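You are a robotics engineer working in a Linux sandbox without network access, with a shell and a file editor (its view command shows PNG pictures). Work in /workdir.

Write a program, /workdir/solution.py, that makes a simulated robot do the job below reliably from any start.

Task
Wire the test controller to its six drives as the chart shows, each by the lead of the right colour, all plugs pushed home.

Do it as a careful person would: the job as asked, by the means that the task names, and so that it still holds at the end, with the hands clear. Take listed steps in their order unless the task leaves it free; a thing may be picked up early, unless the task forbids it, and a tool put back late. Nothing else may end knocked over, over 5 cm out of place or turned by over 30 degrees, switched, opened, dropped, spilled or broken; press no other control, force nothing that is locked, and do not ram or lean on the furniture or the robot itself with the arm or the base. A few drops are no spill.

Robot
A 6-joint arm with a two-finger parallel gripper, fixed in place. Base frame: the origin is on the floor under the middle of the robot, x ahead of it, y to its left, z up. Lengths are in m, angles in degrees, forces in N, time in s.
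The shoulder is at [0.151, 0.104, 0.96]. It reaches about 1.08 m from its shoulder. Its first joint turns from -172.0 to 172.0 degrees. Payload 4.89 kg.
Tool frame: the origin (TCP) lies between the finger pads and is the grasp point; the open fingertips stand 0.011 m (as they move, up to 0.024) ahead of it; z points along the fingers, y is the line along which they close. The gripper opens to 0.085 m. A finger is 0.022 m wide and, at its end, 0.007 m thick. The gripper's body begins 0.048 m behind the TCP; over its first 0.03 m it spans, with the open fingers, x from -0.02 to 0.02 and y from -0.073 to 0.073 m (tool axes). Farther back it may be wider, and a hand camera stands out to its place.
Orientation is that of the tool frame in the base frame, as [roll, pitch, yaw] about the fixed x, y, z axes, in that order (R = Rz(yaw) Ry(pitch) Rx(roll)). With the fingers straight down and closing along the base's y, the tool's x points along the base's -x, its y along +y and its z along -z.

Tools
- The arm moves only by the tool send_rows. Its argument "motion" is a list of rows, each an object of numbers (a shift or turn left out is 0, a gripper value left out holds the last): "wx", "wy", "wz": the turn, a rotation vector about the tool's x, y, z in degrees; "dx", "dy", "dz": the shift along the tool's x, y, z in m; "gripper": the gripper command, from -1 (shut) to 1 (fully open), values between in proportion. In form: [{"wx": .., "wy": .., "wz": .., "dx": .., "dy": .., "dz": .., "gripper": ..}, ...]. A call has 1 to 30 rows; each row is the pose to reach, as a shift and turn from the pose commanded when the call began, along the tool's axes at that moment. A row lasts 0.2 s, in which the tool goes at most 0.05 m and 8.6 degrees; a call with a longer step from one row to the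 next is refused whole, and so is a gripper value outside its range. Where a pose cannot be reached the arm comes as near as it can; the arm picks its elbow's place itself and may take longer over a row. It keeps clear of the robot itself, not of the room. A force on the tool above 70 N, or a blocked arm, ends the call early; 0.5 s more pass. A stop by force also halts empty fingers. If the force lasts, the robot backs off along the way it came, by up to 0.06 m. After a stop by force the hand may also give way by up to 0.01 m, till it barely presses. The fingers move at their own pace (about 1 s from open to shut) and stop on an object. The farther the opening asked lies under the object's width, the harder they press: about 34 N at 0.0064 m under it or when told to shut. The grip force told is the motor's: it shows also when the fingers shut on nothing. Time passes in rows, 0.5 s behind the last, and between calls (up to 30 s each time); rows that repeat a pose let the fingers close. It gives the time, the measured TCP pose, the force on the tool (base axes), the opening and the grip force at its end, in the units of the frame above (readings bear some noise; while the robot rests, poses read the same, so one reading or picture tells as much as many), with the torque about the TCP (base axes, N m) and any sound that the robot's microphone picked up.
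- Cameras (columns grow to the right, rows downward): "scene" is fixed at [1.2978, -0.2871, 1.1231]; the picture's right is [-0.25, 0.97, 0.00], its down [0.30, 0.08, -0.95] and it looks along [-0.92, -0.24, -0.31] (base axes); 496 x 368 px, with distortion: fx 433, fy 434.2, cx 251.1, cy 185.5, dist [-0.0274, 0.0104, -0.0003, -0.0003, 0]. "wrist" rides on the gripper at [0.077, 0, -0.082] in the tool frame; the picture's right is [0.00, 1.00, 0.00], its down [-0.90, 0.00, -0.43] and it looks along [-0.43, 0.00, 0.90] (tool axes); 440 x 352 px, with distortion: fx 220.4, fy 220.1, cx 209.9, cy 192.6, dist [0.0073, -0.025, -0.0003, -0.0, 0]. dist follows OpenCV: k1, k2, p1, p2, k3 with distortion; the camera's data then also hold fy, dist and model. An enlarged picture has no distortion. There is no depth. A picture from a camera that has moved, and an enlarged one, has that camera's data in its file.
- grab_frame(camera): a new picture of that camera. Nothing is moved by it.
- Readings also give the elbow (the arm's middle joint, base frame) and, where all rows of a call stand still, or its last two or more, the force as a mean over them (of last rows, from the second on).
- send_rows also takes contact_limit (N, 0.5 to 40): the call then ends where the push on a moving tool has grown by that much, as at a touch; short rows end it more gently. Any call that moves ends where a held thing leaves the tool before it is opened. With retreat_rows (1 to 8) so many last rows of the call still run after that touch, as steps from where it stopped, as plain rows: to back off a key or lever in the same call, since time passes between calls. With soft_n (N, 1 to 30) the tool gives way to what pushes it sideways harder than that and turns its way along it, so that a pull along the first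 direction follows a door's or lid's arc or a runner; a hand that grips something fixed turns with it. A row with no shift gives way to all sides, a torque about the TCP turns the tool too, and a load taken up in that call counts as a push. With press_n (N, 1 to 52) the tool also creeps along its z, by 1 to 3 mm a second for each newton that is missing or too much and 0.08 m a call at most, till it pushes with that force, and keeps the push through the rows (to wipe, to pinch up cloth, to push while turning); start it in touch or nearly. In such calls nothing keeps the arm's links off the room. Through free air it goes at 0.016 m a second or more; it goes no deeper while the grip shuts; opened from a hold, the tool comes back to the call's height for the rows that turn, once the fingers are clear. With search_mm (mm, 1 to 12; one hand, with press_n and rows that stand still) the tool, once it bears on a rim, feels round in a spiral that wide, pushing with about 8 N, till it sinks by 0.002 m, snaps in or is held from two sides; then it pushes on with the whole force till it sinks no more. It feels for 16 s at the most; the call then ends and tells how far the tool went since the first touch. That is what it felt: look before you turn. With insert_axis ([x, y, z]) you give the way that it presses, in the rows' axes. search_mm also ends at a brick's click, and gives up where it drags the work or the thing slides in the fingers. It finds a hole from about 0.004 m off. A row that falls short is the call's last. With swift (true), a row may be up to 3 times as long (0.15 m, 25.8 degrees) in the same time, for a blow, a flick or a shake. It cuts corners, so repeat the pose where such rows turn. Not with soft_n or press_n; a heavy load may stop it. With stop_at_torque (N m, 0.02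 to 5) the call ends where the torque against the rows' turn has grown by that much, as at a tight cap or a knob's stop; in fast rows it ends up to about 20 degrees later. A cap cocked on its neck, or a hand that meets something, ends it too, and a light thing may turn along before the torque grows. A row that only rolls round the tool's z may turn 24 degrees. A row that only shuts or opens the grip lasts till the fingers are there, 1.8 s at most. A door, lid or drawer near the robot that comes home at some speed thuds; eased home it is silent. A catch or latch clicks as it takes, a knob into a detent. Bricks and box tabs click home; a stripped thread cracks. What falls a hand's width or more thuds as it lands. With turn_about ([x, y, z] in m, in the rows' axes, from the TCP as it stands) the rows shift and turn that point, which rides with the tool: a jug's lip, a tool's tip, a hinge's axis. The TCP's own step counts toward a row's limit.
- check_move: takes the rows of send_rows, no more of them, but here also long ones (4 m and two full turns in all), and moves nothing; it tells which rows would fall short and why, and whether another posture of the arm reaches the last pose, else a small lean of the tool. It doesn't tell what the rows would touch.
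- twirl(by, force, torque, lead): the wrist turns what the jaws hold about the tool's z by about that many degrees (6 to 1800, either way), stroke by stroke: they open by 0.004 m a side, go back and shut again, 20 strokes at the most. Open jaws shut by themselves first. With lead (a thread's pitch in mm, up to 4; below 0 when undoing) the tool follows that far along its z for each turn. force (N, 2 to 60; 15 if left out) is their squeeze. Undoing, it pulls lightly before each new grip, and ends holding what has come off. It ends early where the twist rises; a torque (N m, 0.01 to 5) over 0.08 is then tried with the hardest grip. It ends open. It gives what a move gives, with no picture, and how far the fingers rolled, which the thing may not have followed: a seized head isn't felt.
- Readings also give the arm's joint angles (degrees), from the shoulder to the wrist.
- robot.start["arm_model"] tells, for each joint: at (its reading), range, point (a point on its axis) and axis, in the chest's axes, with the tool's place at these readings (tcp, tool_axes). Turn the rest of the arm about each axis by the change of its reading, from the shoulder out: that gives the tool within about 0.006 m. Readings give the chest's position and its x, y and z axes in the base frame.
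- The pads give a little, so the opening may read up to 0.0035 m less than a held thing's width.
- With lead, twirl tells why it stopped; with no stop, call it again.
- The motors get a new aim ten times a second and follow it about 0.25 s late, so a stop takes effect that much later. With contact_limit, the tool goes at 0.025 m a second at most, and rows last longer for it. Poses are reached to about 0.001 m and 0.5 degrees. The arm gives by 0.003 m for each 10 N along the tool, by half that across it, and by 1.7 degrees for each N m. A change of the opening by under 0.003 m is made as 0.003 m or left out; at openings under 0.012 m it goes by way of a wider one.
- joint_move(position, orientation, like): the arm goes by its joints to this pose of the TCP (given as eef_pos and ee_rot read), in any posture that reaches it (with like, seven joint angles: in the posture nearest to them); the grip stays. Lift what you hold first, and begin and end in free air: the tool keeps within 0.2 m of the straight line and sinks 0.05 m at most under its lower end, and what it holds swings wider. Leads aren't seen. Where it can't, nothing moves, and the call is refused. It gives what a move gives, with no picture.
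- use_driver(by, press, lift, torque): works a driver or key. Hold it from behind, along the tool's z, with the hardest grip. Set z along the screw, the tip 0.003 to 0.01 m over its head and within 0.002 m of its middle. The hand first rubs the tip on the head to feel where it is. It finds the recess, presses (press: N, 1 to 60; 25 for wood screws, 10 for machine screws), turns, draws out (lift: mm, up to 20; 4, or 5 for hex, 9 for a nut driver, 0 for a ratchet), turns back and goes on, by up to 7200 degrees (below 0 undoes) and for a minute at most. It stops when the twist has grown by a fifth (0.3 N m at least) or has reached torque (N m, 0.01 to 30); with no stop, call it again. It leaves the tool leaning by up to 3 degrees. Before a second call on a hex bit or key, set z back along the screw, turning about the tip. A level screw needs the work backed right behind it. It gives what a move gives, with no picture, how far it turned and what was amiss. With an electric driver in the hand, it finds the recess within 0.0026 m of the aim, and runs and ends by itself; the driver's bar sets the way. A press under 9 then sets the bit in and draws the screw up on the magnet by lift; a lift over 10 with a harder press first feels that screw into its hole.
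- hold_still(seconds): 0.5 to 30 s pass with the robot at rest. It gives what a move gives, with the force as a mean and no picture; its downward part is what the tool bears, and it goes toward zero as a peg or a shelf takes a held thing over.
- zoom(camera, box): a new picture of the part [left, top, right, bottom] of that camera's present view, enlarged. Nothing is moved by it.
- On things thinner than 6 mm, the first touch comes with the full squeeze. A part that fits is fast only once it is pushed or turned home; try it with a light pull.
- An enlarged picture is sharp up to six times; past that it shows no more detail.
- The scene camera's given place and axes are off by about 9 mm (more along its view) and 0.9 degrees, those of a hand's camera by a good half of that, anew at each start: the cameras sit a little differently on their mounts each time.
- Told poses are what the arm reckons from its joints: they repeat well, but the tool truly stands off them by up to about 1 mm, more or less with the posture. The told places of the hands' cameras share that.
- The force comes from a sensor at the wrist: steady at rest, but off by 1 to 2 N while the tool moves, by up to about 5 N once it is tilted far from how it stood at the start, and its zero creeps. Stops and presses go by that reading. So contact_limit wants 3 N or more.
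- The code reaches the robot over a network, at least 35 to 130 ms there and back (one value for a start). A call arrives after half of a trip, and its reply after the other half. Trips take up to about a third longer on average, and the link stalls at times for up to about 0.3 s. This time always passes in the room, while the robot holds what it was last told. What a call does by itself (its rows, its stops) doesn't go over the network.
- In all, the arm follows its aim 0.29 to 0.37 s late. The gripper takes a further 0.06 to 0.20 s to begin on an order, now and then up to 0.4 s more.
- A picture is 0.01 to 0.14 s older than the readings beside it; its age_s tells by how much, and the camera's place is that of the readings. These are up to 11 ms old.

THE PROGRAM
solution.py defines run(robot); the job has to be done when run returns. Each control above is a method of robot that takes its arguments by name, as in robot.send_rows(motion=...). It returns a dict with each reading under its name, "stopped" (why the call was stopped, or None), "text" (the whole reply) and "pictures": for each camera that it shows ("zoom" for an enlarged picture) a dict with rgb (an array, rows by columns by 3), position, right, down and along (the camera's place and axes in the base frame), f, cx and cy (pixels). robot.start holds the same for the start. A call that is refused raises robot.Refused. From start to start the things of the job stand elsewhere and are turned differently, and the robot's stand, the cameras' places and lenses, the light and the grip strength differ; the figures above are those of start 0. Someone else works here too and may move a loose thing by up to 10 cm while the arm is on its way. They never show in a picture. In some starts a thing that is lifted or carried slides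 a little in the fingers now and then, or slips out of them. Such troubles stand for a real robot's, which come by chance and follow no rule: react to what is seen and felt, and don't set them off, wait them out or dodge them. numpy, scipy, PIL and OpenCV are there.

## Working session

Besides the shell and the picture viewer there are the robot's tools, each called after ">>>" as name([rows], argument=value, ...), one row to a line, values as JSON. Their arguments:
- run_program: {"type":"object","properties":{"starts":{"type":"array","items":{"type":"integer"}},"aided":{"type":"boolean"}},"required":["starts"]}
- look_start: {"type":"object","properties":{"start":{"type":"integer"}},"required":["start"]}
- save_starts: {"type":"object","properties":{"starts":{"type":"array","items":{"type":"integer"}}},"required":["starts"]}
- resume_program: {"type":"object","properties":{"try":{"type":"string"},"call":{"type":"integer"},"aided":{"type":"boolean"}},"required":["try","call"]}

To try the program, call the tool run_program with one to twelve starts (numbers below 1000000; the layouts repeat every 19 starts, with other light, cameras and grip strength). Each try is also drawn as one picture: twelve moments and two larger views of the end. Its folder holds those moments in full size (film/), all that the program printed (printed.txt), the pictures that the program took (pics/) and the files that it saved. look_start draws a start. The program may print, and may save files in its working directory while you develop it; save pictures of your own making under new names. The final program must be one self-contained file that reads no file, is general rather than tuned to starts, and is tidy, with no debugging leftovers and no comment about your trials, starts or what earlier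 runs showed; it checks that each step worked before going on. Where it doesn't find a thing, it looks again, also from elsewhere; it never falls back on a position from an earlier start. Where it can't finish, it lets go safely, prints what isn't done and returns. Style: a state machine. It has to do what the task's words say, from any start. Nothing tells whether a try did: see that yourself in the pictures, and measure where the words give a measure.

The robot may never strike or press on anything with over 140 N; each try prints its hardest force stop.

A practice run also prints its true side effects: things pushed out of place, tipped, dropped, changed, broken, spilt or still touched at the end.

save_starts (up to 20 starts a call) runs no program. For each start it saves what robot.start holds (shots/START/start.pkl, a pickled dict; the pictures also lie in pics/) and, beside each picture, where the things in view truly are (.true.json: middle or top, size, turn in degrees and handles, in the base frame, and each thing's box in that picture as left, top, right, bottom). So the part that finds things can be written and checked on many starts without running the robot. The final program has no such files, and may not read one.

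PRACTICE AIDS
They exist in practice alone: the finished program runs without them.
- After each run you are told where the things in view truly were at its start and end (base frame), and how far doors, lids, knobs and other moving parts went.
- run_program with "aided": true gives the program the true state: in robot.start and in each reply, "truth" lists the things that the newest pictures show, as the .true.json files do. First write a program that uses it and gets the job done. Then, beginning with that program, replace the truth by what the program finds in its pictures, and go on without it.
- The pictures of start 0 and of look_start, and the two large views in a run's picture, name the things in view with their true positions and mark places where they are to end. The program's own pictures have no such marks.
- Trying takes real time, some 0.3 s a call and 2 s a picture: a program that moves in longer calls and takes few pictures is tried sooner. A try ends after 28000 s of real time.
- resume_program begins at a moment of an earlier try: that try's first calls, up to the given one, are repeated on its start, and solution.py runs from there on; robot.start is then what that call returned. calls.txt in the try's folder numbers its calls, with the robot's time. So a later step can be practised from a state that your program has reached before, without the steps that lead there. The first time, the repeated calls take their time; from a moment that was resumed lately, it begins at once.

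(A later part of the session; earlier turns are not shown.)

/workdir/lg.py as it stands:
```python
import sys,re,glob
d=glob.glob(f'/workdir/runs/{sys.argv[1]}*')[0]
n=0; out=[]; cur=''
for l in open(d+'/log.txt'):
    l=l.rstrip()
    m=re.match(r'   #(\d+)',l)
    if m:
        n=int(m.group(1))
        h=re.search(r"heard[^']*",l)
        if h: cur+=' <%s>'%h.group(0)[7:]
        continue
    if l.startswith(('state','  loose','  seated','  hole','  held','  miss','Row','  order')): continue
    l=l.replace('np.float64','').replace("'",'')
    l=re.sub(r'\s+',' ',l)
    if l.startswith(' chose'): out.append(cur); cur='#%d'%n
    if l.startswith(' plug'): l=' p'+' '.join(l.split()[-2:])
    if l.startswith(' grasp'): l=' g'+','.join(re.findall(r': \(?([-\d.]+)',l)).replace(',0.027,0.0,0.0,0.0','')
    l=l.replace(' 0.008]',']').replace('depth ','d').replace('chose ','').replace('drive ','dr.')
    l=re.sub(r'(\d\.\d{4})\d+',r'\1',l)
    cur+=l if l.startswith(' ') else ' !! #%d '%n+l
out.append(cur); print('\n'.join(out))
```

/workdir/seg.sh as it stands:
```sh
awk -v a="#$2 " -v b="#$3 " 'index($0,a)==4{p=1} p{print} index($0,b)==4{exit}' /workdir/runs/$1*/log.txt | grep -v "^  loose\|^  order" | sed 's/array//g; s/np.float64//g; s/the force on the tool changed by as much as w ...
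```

>>> run_program(starts=[305,308,309,310,312,314,316,321])

```text
start 305: the program ran to its end; ended at 550 s after 314 calls; force stops 0; side effects: none; picture: runs/018_start305/film.png
truly, at the start (base frame, m): red lead middle [0.595, -0.468, 0.743]; red plug middle [0.572, -0.583, 0.748], turned 143.0 degrees; red plug middle [0.53, -0.552, 0.748], turned 144.0 degrees; green lead middle [0.113, -0.485, 0.745]; green plug middle [0.19, -0.571, 0.748], turned -152.0 degrees; green plug middle [0.142, -0.593, 0.748], turned -151.0 degrees; yellow lead middle [0.424, -0.491, 0.743]; yellow plug middle [0.467, -0.595, 0.748], turned -171.0 degrees; yellow plug middle [0.416, -0.604, 0.748], turned -171.0 degrees; orange lead middle [0.039, -0.441, 0.744]; orange plug middle [0.087, -0.543, 0.748], turned -170.0 degrees; orange plug middle [0.038, -0.555, 0.748], turned -168.0 degrees; purple lead middle [0.668, -0.404, 0.743]; purple plug middle [0.683, -0.516, 0.748], turned 174.0 degrees; purple plug middle [0.631, -0.511, 0.748], turned 174.0 degrees; white lead middle [0.344, -0.457, 0.743]
truly, at the end (base frame, m): red lead middle [0.62, -0.576, 0.781]; red plug middle [0.493, -0.655, 0.776], turned 0.0 degrees; red plug middle [0.75, -0.655, 0.776], turned -180.0 degrees; green lead middle [0.533, -0.573, 0.759]; green plug middle [0.665, -0.655, 0.776], turned -180.0 degrees; green plug middle [0.403, -0.655, 0.776], turned 180.0 degrees; yellow lead middle [0.446, -0.576, 0.758]; yellow plug middle [0.58, -0.655, 0.776], turned -180.0 degrees; yellow plug middle [0.313, -0.655, 0.776], turned 180.0 degrees; orange lead middle [0.316, -0.578, 0.768]; orange plug middle [0.447, -0.655, 0.776], turned -178.0 degrees; orange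 plug middle [0.18, -0.655, 0.776], turned 0.0 degrees; purple lead middle [0.226, -0.573, 0.76]; purple plug middle [0.357, -0.655, 0.776], turned -180.0 degrees; purple plug middle [0.095, -0.655, 0.776], turned 180.0 degrees; white lead middle [0.138, -0.571, 0.759]
real 799 s; filled 12 home 12 picks 14 troubles 0 t 549.9

start 308: the program ran to its end; ended at 656 s after 373 calls; force stops 0; side effects: none; picture: runs/018_start308/film.png
truly, at the start (base frame, m): red lead middle [0.499, -0.342, 0.743]; red plug middle [0.569, -0.432, 0.748], turned -155.0 degrees; red plug middle [0.522, -0.454, 0.748], turned -155.0 degrees; green lead middle [0.225, -0.365, 0.745]; green plug middle [0.226, -0.479, 0.748], turned 169.0 degrees; green plug middle [0.176, -0.468, 0.748], turned 168.0 degrees; yellow lead middle [0.404, -0.407, 0.743]; yellow plug middle [0.443, -0.513, 0.748], turned -173.0 degrees; yellow plug middle [0.392, -0.52, 0.748], turned -173.0 degrees; orange lead middle [0.028, -0.358, 0.743]; orange plug middle [0.116, -0.43, 0.748], turned -143.0 degrees; orange plug middle [0.074, -0.461, 0.748], turned -143.0 degrees; purple lead middle [0.605, -0.404, 0.743]; purple plug middle [0.684, -0.486, 0.748], turned -150.0 degrees; purple plug middle [0.639, -0.512, 0.748], turned -150.0 degrees; white lead middle [0.291, -0.35, 0.745]
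truly, at the end (base frame, m): red lead middle [0.623, -0.471, 0.757]; red plug middle [0.75, -0.555, 0.776], turned -180.0 degrees; red plug middle [0.493, -0.555, 0.776], turned 179.0 degrees; green lead middle [0.528, -0.479, 0.766]; green plug middle [0.403, -0.555, 0.776], turned 180.0 degrees; green plug middle [0.665, -0.555, 0.776], turned 180.0 degrees; yellow lead middle [0.445, -0.473, 0.757]; yellow plug middle [0.579, -0.555, 0.776], turned -178.0 degrees; yellow plug middle [0.314, -0.554, 0.776], turned 177.0 degrees; orange lead middle [0.311, -0.483, 0.765]; orange plug middle [0.18, -0.555, 0.776], turned -1.0 degrees; orange plug middle [0.447, -0.555, 0.776], turned -180.0 degrees; purple lead middle [0.226, -0.475, 0.756]; purple plug middle [0.357, -0.555, 0.776], turned -180.0 degrees; purple plug middle [0.095, -0.555, 0.776], turned 180.0 degrees; white lead middle [0.141, -0.471, 0.764]
real 1013 s; filled 12 home 12 picks 16 troubles 2 t 656.2

start 309: the program ran to its end; ended at 561 s after 330 calls; force stops 0; side effects: none; picture: runs/018_start309/film.png
truly, at the start (base frame, m): red lead middle [0.355, 0.669, 0.743]; red plug middle [0.469, 0.676, 0.748], turned -100.0 degrees; red plug middle [0.46, 0.625, 0.748], turned -100.0 degrees; green lead middle [0.309, 0.245, 0.743]; green plug middle [0.401, 0.312, 0.748], turned -67.0 degrees; green plug middle [0.421, 0.264, 0.748], turned -67.0 degrees; yellow lead middle [0.334, 0.542, 0.743]; yellow plug middle [0.447, 0.556, 0.748], turned -96.0 degrees; yellow plug middle [0.441, 0.505, 0.748], turned -96.0 degrees; orange lead middle [0.352, 0.155, 0.743]; orange plug middle [0.461, 0.188, 0.748], turned -87.0 degrees; orange plug middle [0.464,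 0.136, 0.748], turned -87.0 degrees; purple lead middle [0.348, 0.824, 0.743]; purple plug middle [0.458, 0.849, 0.748], turned -91.0 degrees; purple plug middle [0.458, 0.797, 0.748], turned -91.0 degrees; white lead middle [0.329, 0.412, 0.743]
truly, at the end (base frame, m): red lead middle [0.421, 0.721, 0.758]; red plug middle [0.505, 0.85, 0.776], turned -90.0 degrees; red plug middle [0.505, 0.593, 0.776], turned -90.0 degrees; green lead middle [0.425, 0.637, 0.773]; green plug middle [0.505, 0.503, 0.776], turned -90.0 degrees; green plug middle [0.504, 0.765, 0.777], turned 92.0 degrees; yellow lead middle [0.425, 0.546, 0.761]; yellow plug middle [0.505, 0.68, 0.776], turned -90.0 degrees; yellow plug middle [0.505, 0.413, 0.776], turned -90.0 degrees; orange lead middle [0.428, 0.416, 0.773]; orange plug middle [0.505, 0.28, 0.776], turned -91.0 degrees; orange plug middle [0.505, 0.548, 0.776], turned 91.0 degrees; purple lead middle [0.424, 0.326, 0.759]; purple plug middle [0.505, 0.458, 0.776], turned -90.0 degrees; purple plug middle [0.505, 0.195, 0.776], turned -90.0 degrees; white lead middle [0.422, 0.238, 0.757]
real 788 s; filled 12 home 12 picks 15 troubles 0 t 561.4

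start 310: the program ran to its end; ended at 544 s after 318 calls; force stops 0; side effects: none; picture: runs/018_start310/film.png
truly, at the start (base frame, m): red lead middle [0.469, -0.317, 0.743]; red plug middle [0.525, -0.417, 0.748], turned -164.0 degrees; red plug middle [0.475, -0.431, 0.748], turned -164.0 degrees; green lead middle [0.142, -0.349, 0.743]; green plug middle [0.178, -0.457, 0.748], turned -175.0 degrees; green plug middle [0.126, -0.462, 0.748], turned -175.0 degrees; yellow lead middle [0.351, -0.391, 0.743]; yellow plug middle [0.385, -0.5, 0.748], turned -176.0 degrees; yellow plug middle [0.333, -0.503, 0.748], turned -176.0 degrees; orange lead middle [0.01, -0.309, 0.743]; orange plug middle [0.057, -0.412, 0.748], turned -169.0 degrees; orange plug middle [0.006, -0.422, 0.748], turned -169.0 degrees; purple lead middle [0.662, -0.395, 0.743]; purple plug middle [0.652, -0.508, 0.748], turned 161.0 degrees; purple plug middle [0.603, -0.491, 0.748], turned 161.0 degrees; white lead middle [0.224, -0.399, 0.743]
truly, at the end (base frame, m): red lead middle [0.572, -0.471, 0.757]; red plug middle [0.7, -0.555, 0.776], turned 180.0 degrees; red plug middle [0.443, -0.555, 0.776], turned 180.0 degrees; green lead middle [0.484, -0.472, 0.76]; green plug middle [0.615, -0.555, 0.776], turned -180.0 degrees; green plug middle [0.352, -0.555, 0.776], turned -180.0 degrees; yellow lead middle [0.397, -0.476, 0.758]; yellow plug middle [0.53, -0.555, 0.776], turned -180.0 degrees; yellow plug middle [0.263, -0.555, 0.776], turned 180.0 degrees; orange lead middle [0.267, -0.48, 0.766]; orange plug middle [0.13, -0.555, 0.776], turned -180.0 degrees; orange plug middle [0.397, -0.555, 0.776], turned 0.0 degrees; purple lead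 middle [0.177, -0.471, 0.769]; purple plug middle [0.307, -0.555, 0.776], turned 180.0 degrees; purple plug middle [0.045, -0.555, 0.776], turned 180.0 degrees; white lead middle [0.087, -0.472, 0.757]
real 777 s; filled 12 home 12 picks 14 troubles 1 t 543.8

start 312: the program ran to its end; ended at 565 s after 312 calls; force stops 0; side effects: none; picture: runs/018_start312/film.png
truly, at the start (base frame, m): red lead middle [0.738, -0.402, 0.743]; red plug middle [0.717, -0.514, 0.748], turned 156.0 degrees; red plug middle [0.669, -0.493, 0.748], turned 156.0 degrees; green lead middle [0.343, -0.326, 0.743]; green plug middle [0.405, -0.423, 0.748], turned -158.0 degrees; green plug middle [0.357, -0.436, 0.748], turned -160.0 degrees; yellow lead middle [0.601, -0.355, 0.743]; yellow plug middle [0.619, -0.467, 0.748], turned 176.0 degrees; yellow plug middle [0.567, -0.463, 0.748], turned 176.0 degrees; orange lead middle [0.263, -0.364, 0.743]; orange plug middle [0.259, -0.478, 0.748], turned 167.0 degrees; orange plug middle [0.21, -0.463, 0.748], turned 163.0 degrees; purple lead middle [0.854, -0.396, 0.743]; purple plug middle [0.915, -0.491, 0.748], turned -161.0 degrees; purple plug middle [0.866, -0.509, 0.748], turned -161.0 degrees; white lead middle [0.471, -0.382, 0.743]
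truly, at the end (base frame, m): red lead middle [0.77, -0.47, 0.759]; red plug middle [0.9, -0.554, 0.776], turned 180.0 degrees; red plug middle [0.643, -0.555, 0.776], turned 180.0 degrees; green lead middle [0.683, -0.473, 0.758]; green plug middle [0.815, -0.555, 0.776], turned 180.0 degrees; green plug middle [0.553, -0.555, 0.776], turned 180.0 degrees; yellow lead middle [0.596, -0.476, 0.757]; yellow plug middle [0.73, -0.555, 0.776], turned -180.0 degrees; yellow plug middle [0.463, -0.555, 0.776], turned 180.0 degrees; orange lead middle [0.464, -0.475, 0.76]; orange plug middle [0.597, -0.555, 0.776], turned -180.0 degrees; orange plug middle [0.33, -0.555, 0.776], turned 179.0 degrees; purple lead middle [0.376, -0.473, 0.761]; purple plug middle [0.508, -0.555, 0.776], turned 180.0 degrees; purple plug middle [0.245, -0.555, 0.776], turned 180.0 degrees; white lead middle [0.292, -0.475, 0.763]
real 841 s; filled 12 home 12 picks 14 troubles 0 t 564.9

start 314: the program ran to its end; ended at 545 s after 317 calls; force stops 0; side effects: none; picture: runs/018_start314/film.png
truly, at the start (base frame, m): red lead middle [0.521, -0.433, 0.743]; red plug middle [0.56, -0.54, 0.748], turned -173.0 degrees; red plug middle [0.508, -0.546, 0.748], turned -173.0 degrees; green lead middle [0.144, -0.456, 0.743]; green plug middle [0.172, -0.566, 0.748], turned -179.0 degrees; green plug middle [0.12, -0.567, 0.748], turned -179.0 degrees; yellow lead middle [0.419, -0.468, 0.743]; yellow plug middle [0.406, -0.58, 0.748], turned 160.0 degrees; yellow plug middle [0.357, -0.563, 0.748], turned 160.0 degrees; orange lead middle [0.08, -0.404, 0.743]; orange plug middle [0.078, -0.517, 0.748], turned 166.0 degrees; orange plug middle [0.028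, -0.504, 0.748], turned 166.0 degrees; purple lead middle [0.647, -0.453, 0.743]; purple plug middle [0.653, -0.567, 0.748], turned 170.0 degrees; purple plug middle [0.602, -0.557, 0.748], turned 170.0 degrees; white lead middle [0.231, -0.501, 0.743]
truly, at the end (base frame, m): red lead middle [0.572, -0.571, 0.758]; red plug middle [0.7, -0.655, 0.776], turned -180.0 degrees; red plug middle [0.443, -0.655, 0.776], turned 180.0 degrees; green lead middle [0.484, -0.572, 0.76]; green plug middle [0.615, -0.655, 0.776], turned -180.0 degrees; green plug middle [0.353, -0.655, 0.776], turned 180.0 degrees; yellow lead middle [0.397, -0.576, 0.758]; yellow plug middle [0.53, -0.655, 0.776], turned -180.0 degrees; yellow plug middle [0.263, -0.655, 0.776], turned 180.0 degrees; orange lead middle [0.263, -0.574, 0.763]; orange plug middle [0.397, -0.655, 0.776], turned -180.0 degrees; orange plug middle [0.13, -0.655, 0.776], turned 180.0 degrees; purple lead middle [0.176, -0.573, 0.76]; purple plug middle [0.307, -0.655, 0.776], turned -180.0 degrees; purple plug middle [0.045, -0.655, 0.776], turned 180.0 degrees; white lead middle [0.087, -0.572, 0.758]
real 832 s; filled 12 home 12 picks 14 troubles 0 t 544.6

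start 316: the program ran to its end; ended at 624 s after 347 calls; force stops 0; side effects: none; picture: runs/018_start316/film.png
truly, at the start (base frame, m): red lead middle [0.555, -0.37, 0.743]; red plug middle [0.612, -0.468, 0.748], turned -163.0 degrees; red plug middle [0.562, -0.484, 0.748], turned -163.0 degrees; green lead middle [0.202, -0.357, 0.745]; green plug middle [0.278, -0.441, 0.748], turned -150.0 degrees; green plug middle [0.234, -0.466, 0.748], turned -152.0 degrees; yellow lead middle [0.476, -0.365, 0.743]; yellow plug middle [0.496, -0.477, 0.748], turned 177.0 degrees; yellow plug middle [0.444, -0.474, 0.748], turned 177.0 degrees; orange lead middle [0.146, -0.386, 0.745]; orange plug middle [0.112, -0.496, 0.748], turned 149.0 degrees; orange plug middle [0.069, -0.468, 0.748], turned 149.0 degrees; purple lead middle [0.751, -0.38, 0.743]; purple plug middle [0.799, -0.483, 0.748], turned -168.0 degrees; purple plug middle [0.748, -0.493, 0.748], turned -168.0 degrees; white lead middle [0.332, -0.348, 0.743]
truly, at the end (base frame, m): red lead middle [0.673, -0.472, 0.773]; red plug middle [0.543, -0.555, 0.776], turned 180.0 degrees; red plug middle [0.8, -0.555, 0.776], turned 0.0 degrees; green lead middle [0.584, -0.473, 0.759]; green plug middle [0.715, -0.555, 0.776], turned -180.0 degrees; green plug middle [0.453, -0.555, 0.776], turned 179.0 degrees; yellow lead middle [0.497, -0.477, 0.757]; yellow plug middle [0.63, -0.555, 0.776], turned -180.0 degrees; yellow plug middle [0.363, -0.555, 0.776], turned 180.0 degrees; orange lead middle [0.362, -0.479, 0.766]; orange plug middle [0.497, -0.555, 0.776], turned 0.0 degrees; orange plug middle [0.23, -0.555, 0.777], turned 0.0 degrees; purple lead middle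 [0.276, -0.473, 0.761]; purple plug middle [0.407, -0.555, 0.776], turned -180.0 degrees; purple plug middle [0.145, -0.555, 0.776], turned 180.0 degrees; white lead middle [0.188, -0.471, 0.758]
real 934 s; filled 12 home 12 picks 16 troubles 0 t 623.7

start 321: the program ran to its end; ended at 1262 s after 750 calls; force stops 0; side effects: none; picture: runs/018_start321/film.png
truly, at the start (base frame, m): red lead middle [0.516, -0.34, 0.743]; red plug middle [0.576, -0.437, 0.748], turned -161.0 degrees; red plug middle [0.527, -0.453, 0.748], turned -161.0 degrees; green lead middle [0.174, -0.38, 0.746]; green plug middle [0.238, -0.476, 0.748], turned -158.0 degrees; green plug middle [0.194, -0.489, 0.748], turned -157.0 degrees; yellow lead middle [0.369, -0.362, 0.743]; yellow plug middle [0.435, -0.457, 0.748], turned -156.0 degrees; yellow plug middle [0.39, -0.471, 0.748], turned -157.0 degrees; orange lead middle [0.091, -0.354, 0.746]; orange plug middle [0.063, -0.461, 0.748], turned 152.0 degrees; orange plug middle [0.014, -0.44, 0.748], turned 153.0 degrees; purple lead middle [0.604, -0.369, 0.743]; purple plug middle [0.675, -0.458, 0.748], turned -155.0 degrees; purple plug middle [0.627, -0.48, 0.748], turned -155.0 degrees; white lead middle [0.327, -0.404, 0.749]
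truly, at the end (base frame, m): red lead middle [0.622, -0.471, 0.758]; red plug middle [0.75, -0.555, 0.776], turned -180.0 degrees; red plug middle [0.493, -0.555, 0.776], turned 180.0 degrees; green lead middle [0.532, -0.472, 0.761]; green plug middle [0.665, -0.555, 0.776], turned -180.0 degrees; green plug middle [0.403, -0.555, 0.776], turned 180.0 degrees; yellow lead middle [0.447, -0.497, 0.769]; yellow plug middle [0.313, -0.555, 0.776], turned 180.0 degrees; yellow plug middle [0.58, -0.555, 0.776], turned -180.0 degrees; orange lead middle [0.319, -0.495, 0.771]; orange plug middle [0.447, -0.555, 0.776], turned 1.0 degrees; orange plug middle [0.18, -0.555, 0.776], turned -1.0 degrees; purple lead middle [0.22, -0.484, 0.762]; purple plug middle [0.095, -0.555, 0.776], turned -180.0 degrees; purple plug middle [0.357, -0.552, 0.776], turned 1.0 degrees; white lead middle [0.143, -0.475, 0.786]
real 1911 s; filled 12 home 12 picks 39 troubles 10 t 1261.7
```

```bash
cd /workdir && python3 lg.py 018_start321 | cut -c1-330; grep "seated" runs/018_start321/log.txt | tail -16 | tr '\n' ';'
```

```text
 drives [0.3697, 0.2851, 0.2007] drives [-0.1993, -0.2849, -0.3703] chart [red, orange, green, purple, yellow, white] [0 3 1 4 2 5]
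#19 green [-0.143 0.097] -> aside p0.85 0.99 g0.0 p0.89 0.87 aside [-0.14 0.2]
#35 purple [0.294 0.113] -> aside p0.82 0.92 g0.0 p0.83 0.94 aside [0.29 0.2]
#51 red [0.195 0.136] -> dr.A [0.1 0.21] p0.88 1.0 g0.0 p0.8 0.97 touch 0.0013 slid [-0.6 -0. 0. ] -1 d0.0099 <snap> d0.0141
#73 red [0.138 0.16] -> A p0.88 1.0 g0.0 p0.91 0.98 slid [-0.6 -0. 0.9] -3 d0.01 <snap> d0.0139
#92 white [-0.051 0.047] -> dr.F [-0.12 0.22] p0.65 0.88 g0.736,0.022,-0.012,-0.008,0.0 p0.66 0.66 touch 0.0013 slid [ 4.5 0.4 -5.6] 20 slid [ 4.9 0.3 -10.4] 36 slid [ 5.1 0.3 -10.6] 36 d-0.0036 searched, d0.0031 d0.0134 d0.015 backed out slid [ 10.5 0.2 -18.4] 36 !! #121 line_up: the plug sits badly in the fingers aside [-0.26 
#130 yellow [0.028 0.108] -> dr.E [-0.05 0.22] p0.8 0.98 g1.067,0.022,-0.02,-0.008,0.0 p0.7 0.93 d0.0087 <snap> d0.0128
#153 yellow [0.053 0.043] -> E p0.95 0.98 g0.25 p0.78 0.98 d0.0052 <snap> d0.01
#172 green [-0.099 0.186] -> dr.C [-0.01 0.18] p0.85 0.99 g0.0 p0.8 0.93 slid [-0.6 -0. -0.1] -1 d0.0088 <snap> d0.0132
#193 green [0.059 0.229] -> C p0.82 0.98 g0.0 p0.68 0.88 d0.0082 <snap> d0.0124
#212 purple [0.309 0.187] -> dr.D [-0.01 0.2] p0.78 0.94 g0.0 p0.75 0.88 touch 0.0011 d0.0065 <snap> d0.0108
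#234 purple [-0.105 0.195] -> D p0.8 0.97 g0.0 p0.83 0.9 d0.0072 <snap> d0.0114
#253 orange [-0.304 0.135] -> dr.B [0.07 0.21] p0.89 0.98 g1.084,0.022,0.016,0.0,0.0 p0.89 0.93 slid [-0.5 0. 0.7] -4 slid [-0.5 0. 0.6] -4 d-0.0015 <snap> searched, d0.0093 d0.0092 trapped orange True
#279 orange [-0.055 0.071] -> drag drag [-0.1168 0.1037 0.008 ] 0.07 end [-0.055 0.071] to [-0.25 0.23] gap 0.0025 trapped orange True
#291 orange [-0.095 0.059] -> drag drag [-0.1464 0.0857 0.008 ] 0.058 end [-0.0937 0.0616 0.008 ] to [-0.25 0.23] gap 0.0028
#303 orange [-0.179 0.027] -> drag drag [-0.2492 0.1285 0.008 ] 0.124 end [-0.1797 0.0264 0.008 ] to [-0.26 0.2] gap 0.0036
#315 orange [-0.25 0.032] -> B p0.88 0.99 g2.064,0.022,-0.024,-0.008,0.0 p0.94 0.97 touch -0.0051 !! #323 take_plug: the fingers land on something
#328 orange [-0.244 0.035] -> B p0.95 0.94 g1.936,0.022,-0.04,-0.008,0.0 p0.83 0.93 touch -0.0042 !! #336 take_plug: the fingers land on something
#341 orange [-0.245 0.03] -> B p0.92 0.95 g2.552,0.022,-0.056,-0.008,0.037 p0.81 0.9 touch -0.0042 !! #351 take_plug: the fingers dont hold the plug alone
#356 orange [-0.247 0.017] -> B p0.93 0.94 g2.169,0.022,-0.024,-0.008,0.0 p0.87 0.95 touch -0.0056 !! #364 take_plug: the fingers land on something
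#369 orange [-0.247 0.019] -> B p0.93 0.99 g3.348,0.022,-0.04,-0.008,0.0 p0.87 0.95 touch -0.0054 !! #377 take_plug: the fingers land on something
#382 orange [-0.247 0.018] -> B p0.55 0.93 g3.744,0.022,-0.056,-0.008,0.037 p0.86 0.95 touch -0.0058 !! #390 take_plug: the fingers land on something
#395 white [-0.339 0.082] -> dr.F [-0.1 0.21] p0.71 1.0 g0.55 p0.81 0.92 d-0.0024 <snap> searched, d0.0087 d0.0086
#419 white [-0.217 0.237] -> F p0.7 0.96 g0.0 p0.66 0.9 touch 0.001 d0.0066 <snap> d0.0099
#439 orange [-0.244 0.02] -> drag drag [-0.2471 0.1075 0.008 ] 0.088 end [-0.245 0.02] to [-0.04 0.23] gap 0.0028 !! #448 let_go: a move fell short (None) <pop> !! #450 let_go: a move fell short (None)
#458 white [-0.131 0.097] -> F p0.75 0.99 g0.27 p0.83 0.86 touch -0.0026 d0.0072 <snap> d0.0112
#478 orange [-0.212 0.052] -> drag drag [-0.159 0.1556 0.008 ] 0.118 end [-0.2166 0.0533 0.008 ] to [-0.13 0.23] gap 0.0025
#490 orange [-0.211 0.051] -> drag drag [-0.1706 0.1339 0.008 ] 0.094 end [-0.2165 0.0527 0.008 ] to [-0.05 0.23] gap 0.0036
#502 orange [-0.211 0.048] -> drag drag [-0.1568 0.1939 0.008 ] 0.166 end [-0.2156 0.0493 0.008 ] to [-0.06 0.14] gap 0.0031
#514 orange [-0.202 0.047] -> drag drag [-0.1028 0.1214 0.008 ] 0.13 end [-0.202 0.047] to [-0.08 0.21] gap 0.0028
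#526 orange [-0.199 0.041] -> drag drag [-0.1249 0.1702 0.008 ] 0.154 end [-0.1973 0.0401 0.008 ] to [-0.13 0.21] gap 0.0036
#538 orange [-0.209 0.059] -> B p0.88 0.99 g2.483,0.022,0.0,0.0,0.0 p0.93 0.95 touch -0.0226 !! #544 take_plug: the fingers land on something
#549 orange [-0.209 0.059] -> B p0.92 0.98 g1.954,0.022,-0.016,0.0,0.0 p0.92 0.96 touch -0.0032 caught trapped orange False
#567 orange [-0.207 0.051] -> drag drag [-0.1475 0.1523 0.008 ] 0.124 end [-0.2079 0.0512 0.008 ] to [-0.14 0.23] gap 0.0028
#579 orange [-0.191 0.03] -> drag drag [-0.161 0.1301 0.008 ] 0.112 end [-0.1967 0.0307 0.008 ] to [-0.16 0.23] gap 0.0031
#591 orange [-0.19 0.034] -> drag drag [-0.1836 0.0795 0.008 ] 0.046 end [-0.1891 0.0339 0.008 ] to [-0.07 0.23] gap 0.0031
#602 orange [-0.188 0.035] -> drag drag [-0.1788 0.1921 0.008 ] 0.208 end [-0.1909 0.0352 0.008 ] to [-0.23 0.19] gap 0.0036
#614 orange [-0.198 0.041] -> drag drag [-0.1895 0.1674 0.008 ] 0.13 end [-0.2027 0.0399 0.008 ] to [-0.25 0.23] gap 0.0028
#626 orange [-0.193 0.036] -> drag drag [-0.2309 0.1467 0.008 ] 0.118 end [-0.1875 0.0377 0.008 ] to [-0.25 0.23] gap 0.0028
#638 orange [-0.171 0.253] -> B p0.78 1.0 g0.0 p0.81 0.91 d0.0076 <snap> d0.0119
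#663 white standing out at the dr.for port F p0.73 0.99 g0.5 p0.72 0.73 <pop> backed out slid [ 1. 0.1 -0.9] 2 d-0.0012 <snap> searched, d0.0104 d0.0104
#687 purple standing out at the dr.for port D p0.72 0.98 g0.0 p0.68 0.79 <pop> backed out d0.0072 <snap> d0.0116
#712 orange standing out at the dr.for port B p0.75 0.99 g0.0 p0.74 0.77 <pop> backed out d0.0075 <snap> d0.0114 !! #750 filled 12 home 12 picks 39 troubles 10 t 1261.7
  seated white 0.8 0.92 1.0;  seated purple 0.5 0.96 1.0;  seated orange 3.2 0.96 1.0;  seated orange 3.4 0.84 1.0;  seated white 0.5 0.91 1.0;  seated purple 0.1 0.96 1.0;  seated orange 0.3 0.91 1.0;  seated white 0.1 0.83 1.0;  seated yellow -0.6 0.92 1.0;  seated purple 2.1 0.93 1.0;  seated green -0.7 0.89 1.0;  seated orange -1.1 0.96 1.0;  seated red -1.2 0.96 1.0;  seated yellow -1.6 0.93 1.0;  seated green -1.7 0.96 1.0;  seated red -2.2 0.95 1.0;
```

```bash
cd /workdir && for s in 305 308 309 310 312 314 316; do echo "== $s"; python3 lg.py 018_start$s | grep "!!\|drag\|aside\|caught\|trapped\|standing\|backed\|pop" | cut -c1-300; done
```

```text
== 305
#19 red [0.152 0.121] -> aside p0.87 0.98 g0.0 p0.88 0.88 aside [0.15 0.2]
#35 white [-0.064 0.107] -> aside p0.82 0.98 g0.0 p0.89 0.95 aside [-0.06 0.2]
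#275 orange [0.018 0.257] -> B p0.77 0.99 g0.0 p0.86 0.94 d0.0077 <snap> d0.0118 !! #314 filled 12 home 12 picks 14 troubles 0 t 549.9
== 308
#19 green [-0.202 0.105] -> aside p0.81 0.99 g0.0 p0.88 0.94 aside [-0.2 0.2]
#115 white [-0.035 0.121] -> aside p0.82 0.97 g0.0 p0.86 0.94 aside [-0.04 0.2]
#177 green [-0.236 0.175] -> C [0.28 0.22] p0.87 0.98 g0.0 p0.92 0.97 slid [ 3. -0.5 1. ] 12 slid [ 2.3 -0.4 1.8] 11 d0.0073 d0.0075 d0.0123 !! #197 back_out: a move fell short (None) aside [0.04 0.21]
#287 white [-0.125 0.164] -> dr.F [-0.1 0.21] p0.81 0.85 g1.516,0.022,0.016,0.0,0.0 p0.86 0.9 !! #302 line_up: the plug sits badly in the fingers aside [-0.26 0.2]
#334 white [-0.125 0.18] -> F p0.88 0.95 g0.0 p0.89 0.91 d0.0082 <snap> d0.0125 !! #373 filled 12 home 12 picks 16 troubles 2 t 656.2
== 309
#19 orange [-0.294 0.061] -> aside p0.87 0.99 g0.0 p0.89 0.91 aside [-0.3 0.2]
#35 green [-0.171 0.122] -> aside p0.89 0.98 g0.0 p0.92 0.94 aside [-0.17 0.2]
#93 green [-0.173 0.174] -> aside p0.87 1.0 g0.0 p0.91 0.96 aside [-0.18 0.2]
#291 orange [-0.024 0.183] -> B p0.88 0.98 g0.0 p0.91 0.97 d0.0074 <snap> d0.0119 !! #330 filled 12 home 12 picks 15 troubles 0 t 561.4
== 310
#21 purple [0.274 0.083] -> aside p0.86 0.98 g0.0 p0.9 0.94 aside [0.28 0.2]
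#157 orange [-0.279 0.162] -> aside p0.83 0.98 g0.5 p0.86 0.88 aside [-0.21 0.2]
#194 white [-0.179 0.183] -> F p0.58 0.94 g0.0 p0.83 0.8 d0.0088 d0.01 <snap> d0.0146 !! #211 let_go: a move fell short (None)
#279 purple [0.007 0.177] -> D p0.87 0.98 g0.0 p0.84 0.89 d0.0099 <snap> d0.0138 !! #318 filled 12 home 12 picks 14 troubles 1 t 543.8
== 312
#19 red [0.141 0.08] -> aside p0.84 0.98 g0.0 p0.72 0.97 aside [0.15 0.2]
#35 white [-0.026 0.083] -> aside p0.75 0.95 g0.0 p0.83 0.93 aside [-0.03 0.2]
#273 red [0.408 0.158] -> dr.A p0.8 1.0 g0.2 p0.85 0.87 d0.0069 <snap> d0.0108 !! #312 filled 12 home 12 picks 14 troubles 0 t 564.9
== 314
#19 green [-0.157 0.107] -> aside p0.82 1.0 g0.0 p0.89 0.95 aside [-0.16 0.21]
#115 green [-0.194 0.139] -> aside p0.51 0.89 g2.93,0.022,-0.036,0.0,0.0 p0.72 0.73 touch -0.0043 aside [-0.18 0.2]
#278 orange [0.021 0.181] -> B p0.94 1.0 g0.0 p0.93 0.96 d0.0092 <snap> d0.0137 !! #317 filled 12 home 12 picks 14 troubles 0 t 544.6
== 316
#19 orange [-0.358 0.102] -> aside p0.9 1.0 g0.0 p0.95 0.98 aside [-0.3 0.2]
#35 orange [-0.33 0.097] -> aside p0.89 0.9 g2.682,0.022,-0.036,0.0,0.0 p0.71 0.9 touch -0.0031 aside [-0.28 0.21]
#54 green [-0.15 0.128] -> aside p0.88 0.99 g0.0 p0.89 0.94 aside [-0.16 0.2]
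#110 red [0.182 0.105] -> aside p0.87 0.99 g0.0 p0.88 0.97 aside [0.18 0.2]
#308 orange [-0.057 0.15] -> B p0.88 0.99 g0.0 p0.84 0.94 d0.0092 <snap> d0.0137 !! #347 filled 12 home 12 picks 16 troubles 0 t 623.7
```

```bash
cd /workdir && python3 ov.py 018_start321 "[4,5,6,11,12,13,14,15,16,22,23,24,25,26,27]"
```

```text
(no output)
```

View /workdir/tmp/v.png

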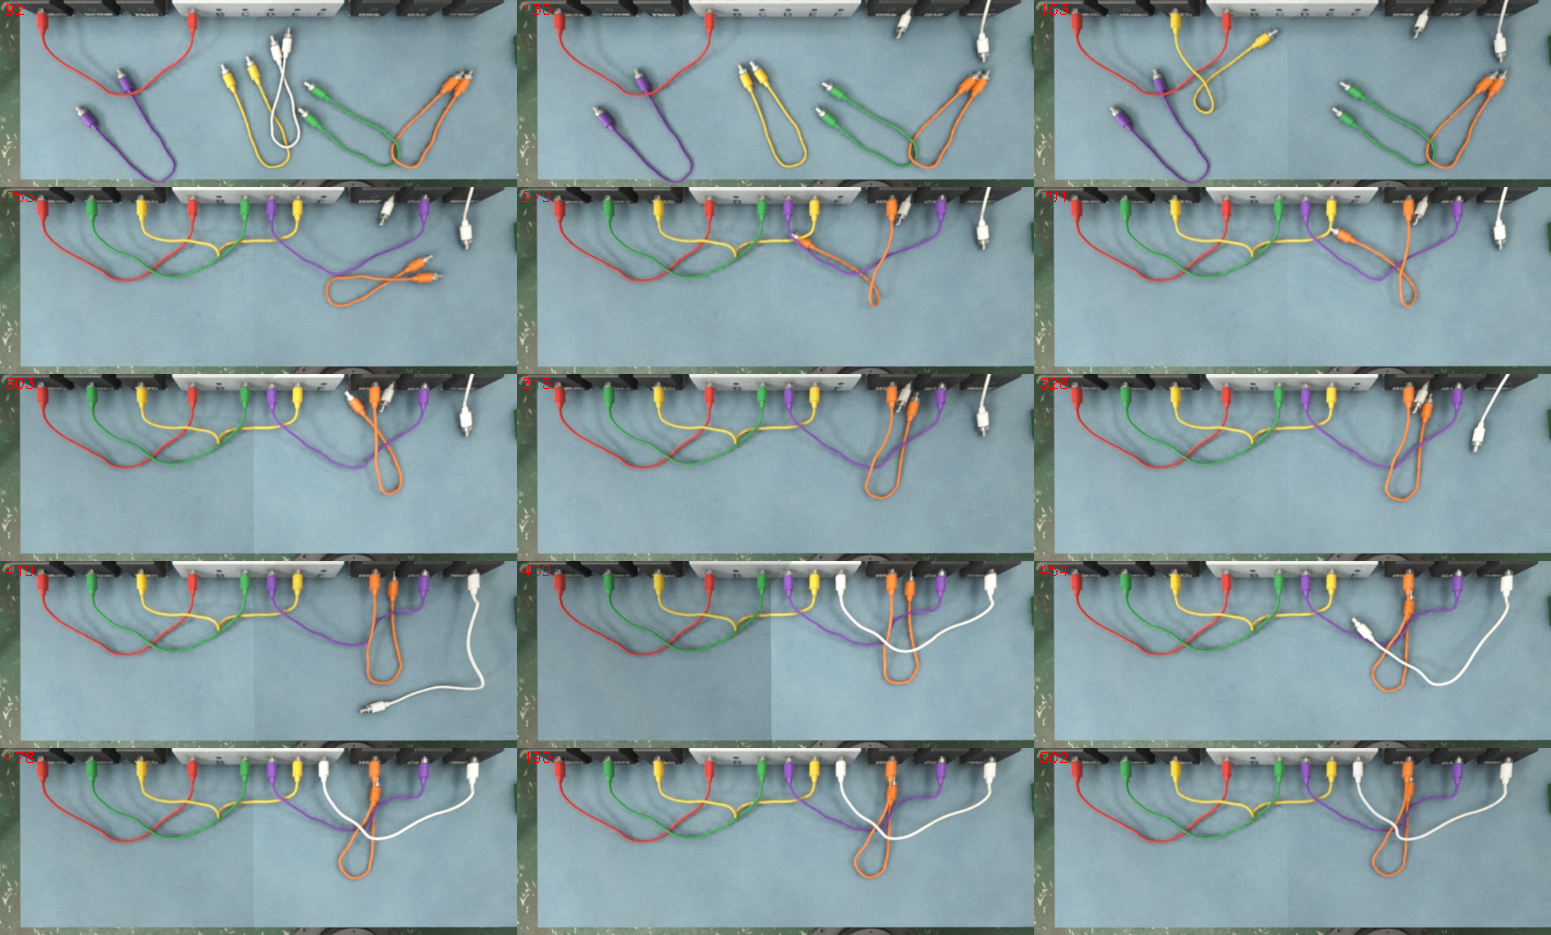

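```bash
cd /workdir && bash seg.sh 018_start321 99 128 215; echo ......; bash seg.sh 018_start321 279 300 200
```

```text
   #99 t=166.8 send n=4 {'contact_limit': 5} p=[0.3244, -0.5369, 0.7695] r=[179.8, 0.4, -97.1] F=[-1.3, 0.5, 0.3] gap=0.0221  
   #100 t=167.8 send n=2 {'contact_limit': 6} p=[0.3249, -0.5321, 0.7697] r=[179.8, -0.4, -97.1] F=[-1.4, 0.0, 0.1] gap=0.0221  
   #101 t=169.3 send n=3 {'contact_limit': 4} p=[0.3252, -0.5322, 0.7638] r=[-179.9, 0.0, -97.1] F=[-1.3, 0.6, 0.6] gap=0.0221 row 3: LIMIT 
  touch 0.0013
   #102 t=170.2 send n=1  p=[0.3253, -0.5321, 0.7652] r=[-179.9, 0.0, -97.1] F=[-1.2, 0.1, 0.3] gap=0.0221  
   #103 t=171.5 send n=1  p=[0.3253, -0.5321, 0.7652] r=[-179.9, 0.0, -97.1] F=[-1.05, 0.17, 0.33] gap=0.0151  
   #104 zoom
  held (([-0.012 , -0.0003,  0.0137]), ([-1.    ,  0.    ,  0.0088])) 0.43 was (([-0.0077,  0.    ,  0.0174]), ([-1., -0.,  0.])) seen [-0.012  -0.0003  0.0137] [-1.      0.0001  0.0088]
state lay_out
   #105 t=177.6 send n=25  p=[0.3273, -0.4544, 1.1135] r=[-179.7, 0.3, 118.0] F=[-0.7, 0.5, -0.3] gap=0.0157  
   #106 t=179.3 send n=5  p=[0.3264, -0.4383, 1.1639] r=[-180.0, 0.3, 90.0] F=[-1.1, 1.5, -0.2] gap=0.0157  
   #107 t=180.6 send n=3  p=[0.2841, -0.4125, 1.163] r=[-179.9, 0.3, 90.1] F=[-0.8, 0.5, 0.0] gap=0.0157  
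   #108 t=185.7 send n=22  p=[0.013, -0.4958, 0.8469] r=[-164.1, 0.8, 90.2] F=[-1.9, -0.7, 0.0] gap=0.0157  
state lower
   #109 t=187.5 send n=6  p=[0.0116, -0.5099, 0.7897] r=[-168.0, 0.7, 90.2] F=[-2.7, 1.3, 0.6] gap=0.0157  
state line_up
   #110 zoom
  held (([-0.0075,  0.0001,  0.0081]), ([-0.9369, -0.    ,  0.3496])) 0.54 was (([-0.012 , -0.0003,  0.0137]), ([-1.    ,  0.    ,  0.0088])) seen [-0.0075  0.0001  0.0081] [-0.9369 -0.0011  0.3496]
  slid [ 4.5  0.4 -5.6] 20
  hole None
   #111 t=189.7 send n=5  p=[0.0108, -0.511, 0.7791] r=[-158.9, 18.7, 97.6] F=[-1.1, 0.1, -0.1] gap=0.0157  
   #112 zoom
  held (([-0.0071, -0.    ,  0.0033]), ([-0.7717, -0.    ,  0.636 ])) 0.67 was (([-0.0075,  0.0001,  0.0081]), ([-0.9369, -0.    ,  0.3496])) seen [-0.0071 -0.      0.0033] [-0.7717 -0.0005  0.636 ]
  slid [  4.9   0.3 -10.4] 36
  hole None
   #113 t=192.0 send n=5  p=[0.0075, -0.5138, 0.7743] r=[-140.8, 32.8, 113.9] F=[-0.4, -0.8, -0.7] gap=0.0151  
   #114 zoom
  held (([-0.0069, -0.    ,  0.0031]), ([-0.7694, -0.    ,  0.6388])) 0.69 was (([-0.0071, -0.    ,  0.0033]), ([-0.7717, -0.    ,  0.636 ])) seen [-0.0069 -0.      0.0031] [-0.7694 -0.0004  0.6388]
  slid [  5.1   0.3 -10.6] 36
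  hole None
state enter
   #115 t=193.9 send n=3  p=[0.0075, -0.5253, 0.7728] r=[-140.8, 32.7, 113.7] F=[-2.8, 7.1, -1.5] gap=0.0151  
  miss [ 0.0004 -0.0065  0.0013]
   #116 t=195.7 send n=15 {'contact_limit': 12} p=[0.0066, -0.5282, 0.77] r=[-141.1, 32.1, 113.3] F=[-0.5, 2.6, -1.8] gap=0.0151 row 6: LIMIT 
  depth -0.0036
   #117 t=209.3 send n=3 {'press_n': 20, 'search_mm': 4} p=[-0.0029, -0.5349, 0.775] r=[-137.2, 30.2, 115.3] F=[-1.65, 7.8, -0.19] gap=0.0151  ['the tool went since the first touch: [-0.0096, -0.0059, 0.0052]']
  searched, depth 0.0031
state push_home
   #118 t=211.6 send n=8 {'contact_limit': 18} p=[-0.0054, -0.5452, 0.7714] r=[-137.6, 29.6, 114.6] F=[-5.0, 16.9, -7.2] gap=0.0151  
  depth 0.0134
   #119 t=213.7 send n=8 {'contact_limit': 28} p=[-0.005, -0.5468, 0.7716] r=[-137.9, 28.7, 113.6] F=[-2.9, 3.6, -0.7] gap=0.0151 row 8: LIMIT 
  depth 0.015
state back_out
   #120 t=216.2 send n=9  p=[-0.0057, -0.5157, 0.771] r=[-138.0, 28.7, 113.6] F=[-1.6, -1.1, -0.3] gap=0.0151  
  backed out
state line_up
   #121 zoom
  held (([-0.0015, -0.0001, -0.0047]), ([-0.7695, -0.    ,  0.6386])) 0.65 was (([-0.0069, -0.    ,  0.0031]), ([-0.7694, -0.    ,  0.6388])) seen [-0.0015 -0.0001 -0.0047] [-0.7695 -0.0001  0.6386]
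  slid [ 10.5   0.2 -18.4] 36
  hole None
line_up: the plug sits badly in the fingers
state recover
   #122 t=218.0 send n=3  p=[-0.0052, -0.5044, 0.771] r=[-138.0, 28.7, 113.6] F=[-0.9, -1.5, -0.7] gap=0.0151  
state set_aside
  aside [-0.26   0.2    0.008]
   #123 t=219.9 send n=11 {'contact_limit': 7} p=[0.0092, -0.4892, 0.7708] r=[-141.2, 30.4, 112.5] F=[-1.7, -1.2, -0.2] gap=0.0151  
   #124 t=220.7 send n=4 {'contact_limit': 4} p=[0.0091, -0.4893, 0.7708] r=[-141.2, 30.3, 112.5] F=[-2.2, -1.1, -0.4] gap=0.0151  
   #125 t=221.8 send n=13 {'contact_limit': 4} p=[0.0091, -0.4893, 0.7708] r=[-141.2, 30.3, 112.5] F=[-1.9, -1.0, -0.5] gap=0.0151  
state let_go
   #126 t=222.9 send n=1  p=[0.0089, -0.4893, 0.7712] r=[-141.1, 30.4, 112.5] F=[-2.21, -1.01, 0.75] gap=0.026  
   #127 t=224.3 send n=4  p=[0.0392, -0.4465, 0.818] r=[-141.1, 30.4, 112.5] F=[-1.4, -0.9, -1.0] gap=0.0263  
state survey
   #128 t=227.8 send n=14  p=[0.3779, -0.4475, 1.1708] r=[-179.9, -7.0, 90.3] F=[-2.1, 0.3, 0.1] gap=0.0263  
......
   #279 zoom
state choose
  trapped orange True
  chose orange [-0.055  0.071  0.008] -> drag
state drag_cord
  drag [-0.1168  0.1037  0.008 ] 0.07 end [-0.055  0.071  0.008] to [-0.25   0.23   0.008]
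   #280 t=507.7 send n=10  p=[0.2607, -0.4668, 0.8848] r=[179.8, 0.1, 152.7] F=[-1.0, 0.8, 1.0] gap=0.0199  
   #281 t=509.8 send n=7  p=[0.2605, -0.468, 0.7845] r=[-179.8, -0.2, 152.6] F=[-2.0, 0.2, -0.4] gap=0.0199  
   #282 t=512.9 send n=12 {'contact_limit': 4} p=[0.2608, -0.4677, 0.7643] r=[-179.8, -0.2, 152.6] F=[-1.6, 0.5, 0.1] gap=0.0199 row 12: the force on the tool changed by as much as was ask 
   #283 t=513.7 send n=1  p=[0.2609, -0.4676, 0.7652] r=[179.8, 0.0, 152.6] F=[-1.6, -0.1, 0.3] gap=0.0199  
   #284 t=515.2 send n=1  p=[0.2609, -0.4675, 0.7652] r=[179.8, 0.0, 152.6] F=[-1.58, 0.44, 0.11] gap=0.0025  
  gap 0.0025
   #285 t=517.5 send n=8 {'contact_limit': 5} p=[0.2606, -0.4673, 0.7946] r=[179.8, 0.0, 152.6] F=[-1.5, 0.2, 0.2] gap=0.0025  
   #286 t=520.9 send n=30 {'contact_limit': 5} p=[0.2266, -0.4353, 0.7948] r=[179.8, 0.1, 152.6] F=[-0.5, -0.7, -0.1] gap=0.0025 row 14: the force on the tool changed by as much as was ask 
state let_go
   #287 t=522.3 send n=1  p=[0.2268, -0.4363, 0.795] r=[179.9, 0.2, 152.6] F=[-0.65, -2.34, -0.34] gap=0.0269  
   #288 t=523.8 send n=4  p=[0.2281, -0.4374, 0.8631] r=[-179.7, 0.7, 152.6] F=[3.4, -11.9, -8.7] gap=0.0263  
state survey
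   #289 t=526.4 send n=10  p=[0.3796, -0.4461, 1.1701] r=[-179.9, -7.4, 90.3] F=[-1.8, 0.2, -0.1] gap=0.0263  
   #290 zoom
   #291 zoom
state choose
  trapped orange True
  chose orange [-0.095  0.059  0.008] -> drag
state drag_cord
  drag [-0.1464  0.0857  0.008 ] 0.058 end [-0.0937  0.0616  0.008 ] to [-0.25   0.23   0.008]
   #292 t=530.1 send n=10  p=[0.2289, -0.4849, 0.8856] r=[179.9, -0.5, 150.2] F=[-1.6, 0.3, 0.3] gap=0.0204  
   #293 t=532.2 send n=7  p=[0.2313, -0.4867, 0.7851] r=[-179.9, -0.1, 150.1] F=[-1.9, 0.5, 0.1] gap=0.0204  
   #294 t=535.4 send n=13 {'contact_limit': 4} p=[0.2308, -0.4858, 0.764] r=[-179.9, -0.1, 150.1] F=[-2.3, 1.4, -0.1] gap=0.0204 row 13: the force on the tool changed by as much as was ask 
   #295 t=536.2 send n=1  p=[0.2309, -0.4858, 0.7651] r=[-179.9, -0.1, 150.1] F=[-2.2, 0.6, -0.6] gap=0.0204  
   #296 t=537.7 send n=1  p=[0.2309, -0.4857, 0.7651] r=[-179.7, 0.4, 150.1] F=[-1.76, 0.59, -0.46] gap=0.0028  
  gap 0.0028
   #297 t=540.0 send n=8 {'contact_limit': 5} p=[0.2307, -0.4858, 0.795] r=[-179.7, 0.4, 150.1] F=[-1.3, 0.2, -0.5] gap=0.0028  
   #298 t=544.4 send n=30 {'contact_limit': 5} p=[0.1924, -0.4316, 0.7951] r=[-179.8, 0.0, 150.1] F=[-0.8, -1.5, -1.3] gap=0.0028 row 20: the force on the tool changed by as much as was ask 
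state let_go
   #299 t=545.7 send n=1  p=[0.1919, -0.4327, 0.7953] r=[-179.9, 0.0, 150.3] F=[-1.25, -5.6, -1.0] gap=0.026  
   #300 t=547.1 send n=4  p=[0.1914, -0.4346, 0.8629] r=[-179.4, 0.4, 150.5] F=[-2.7, -13.9, -10.4] gap=0.026  
```

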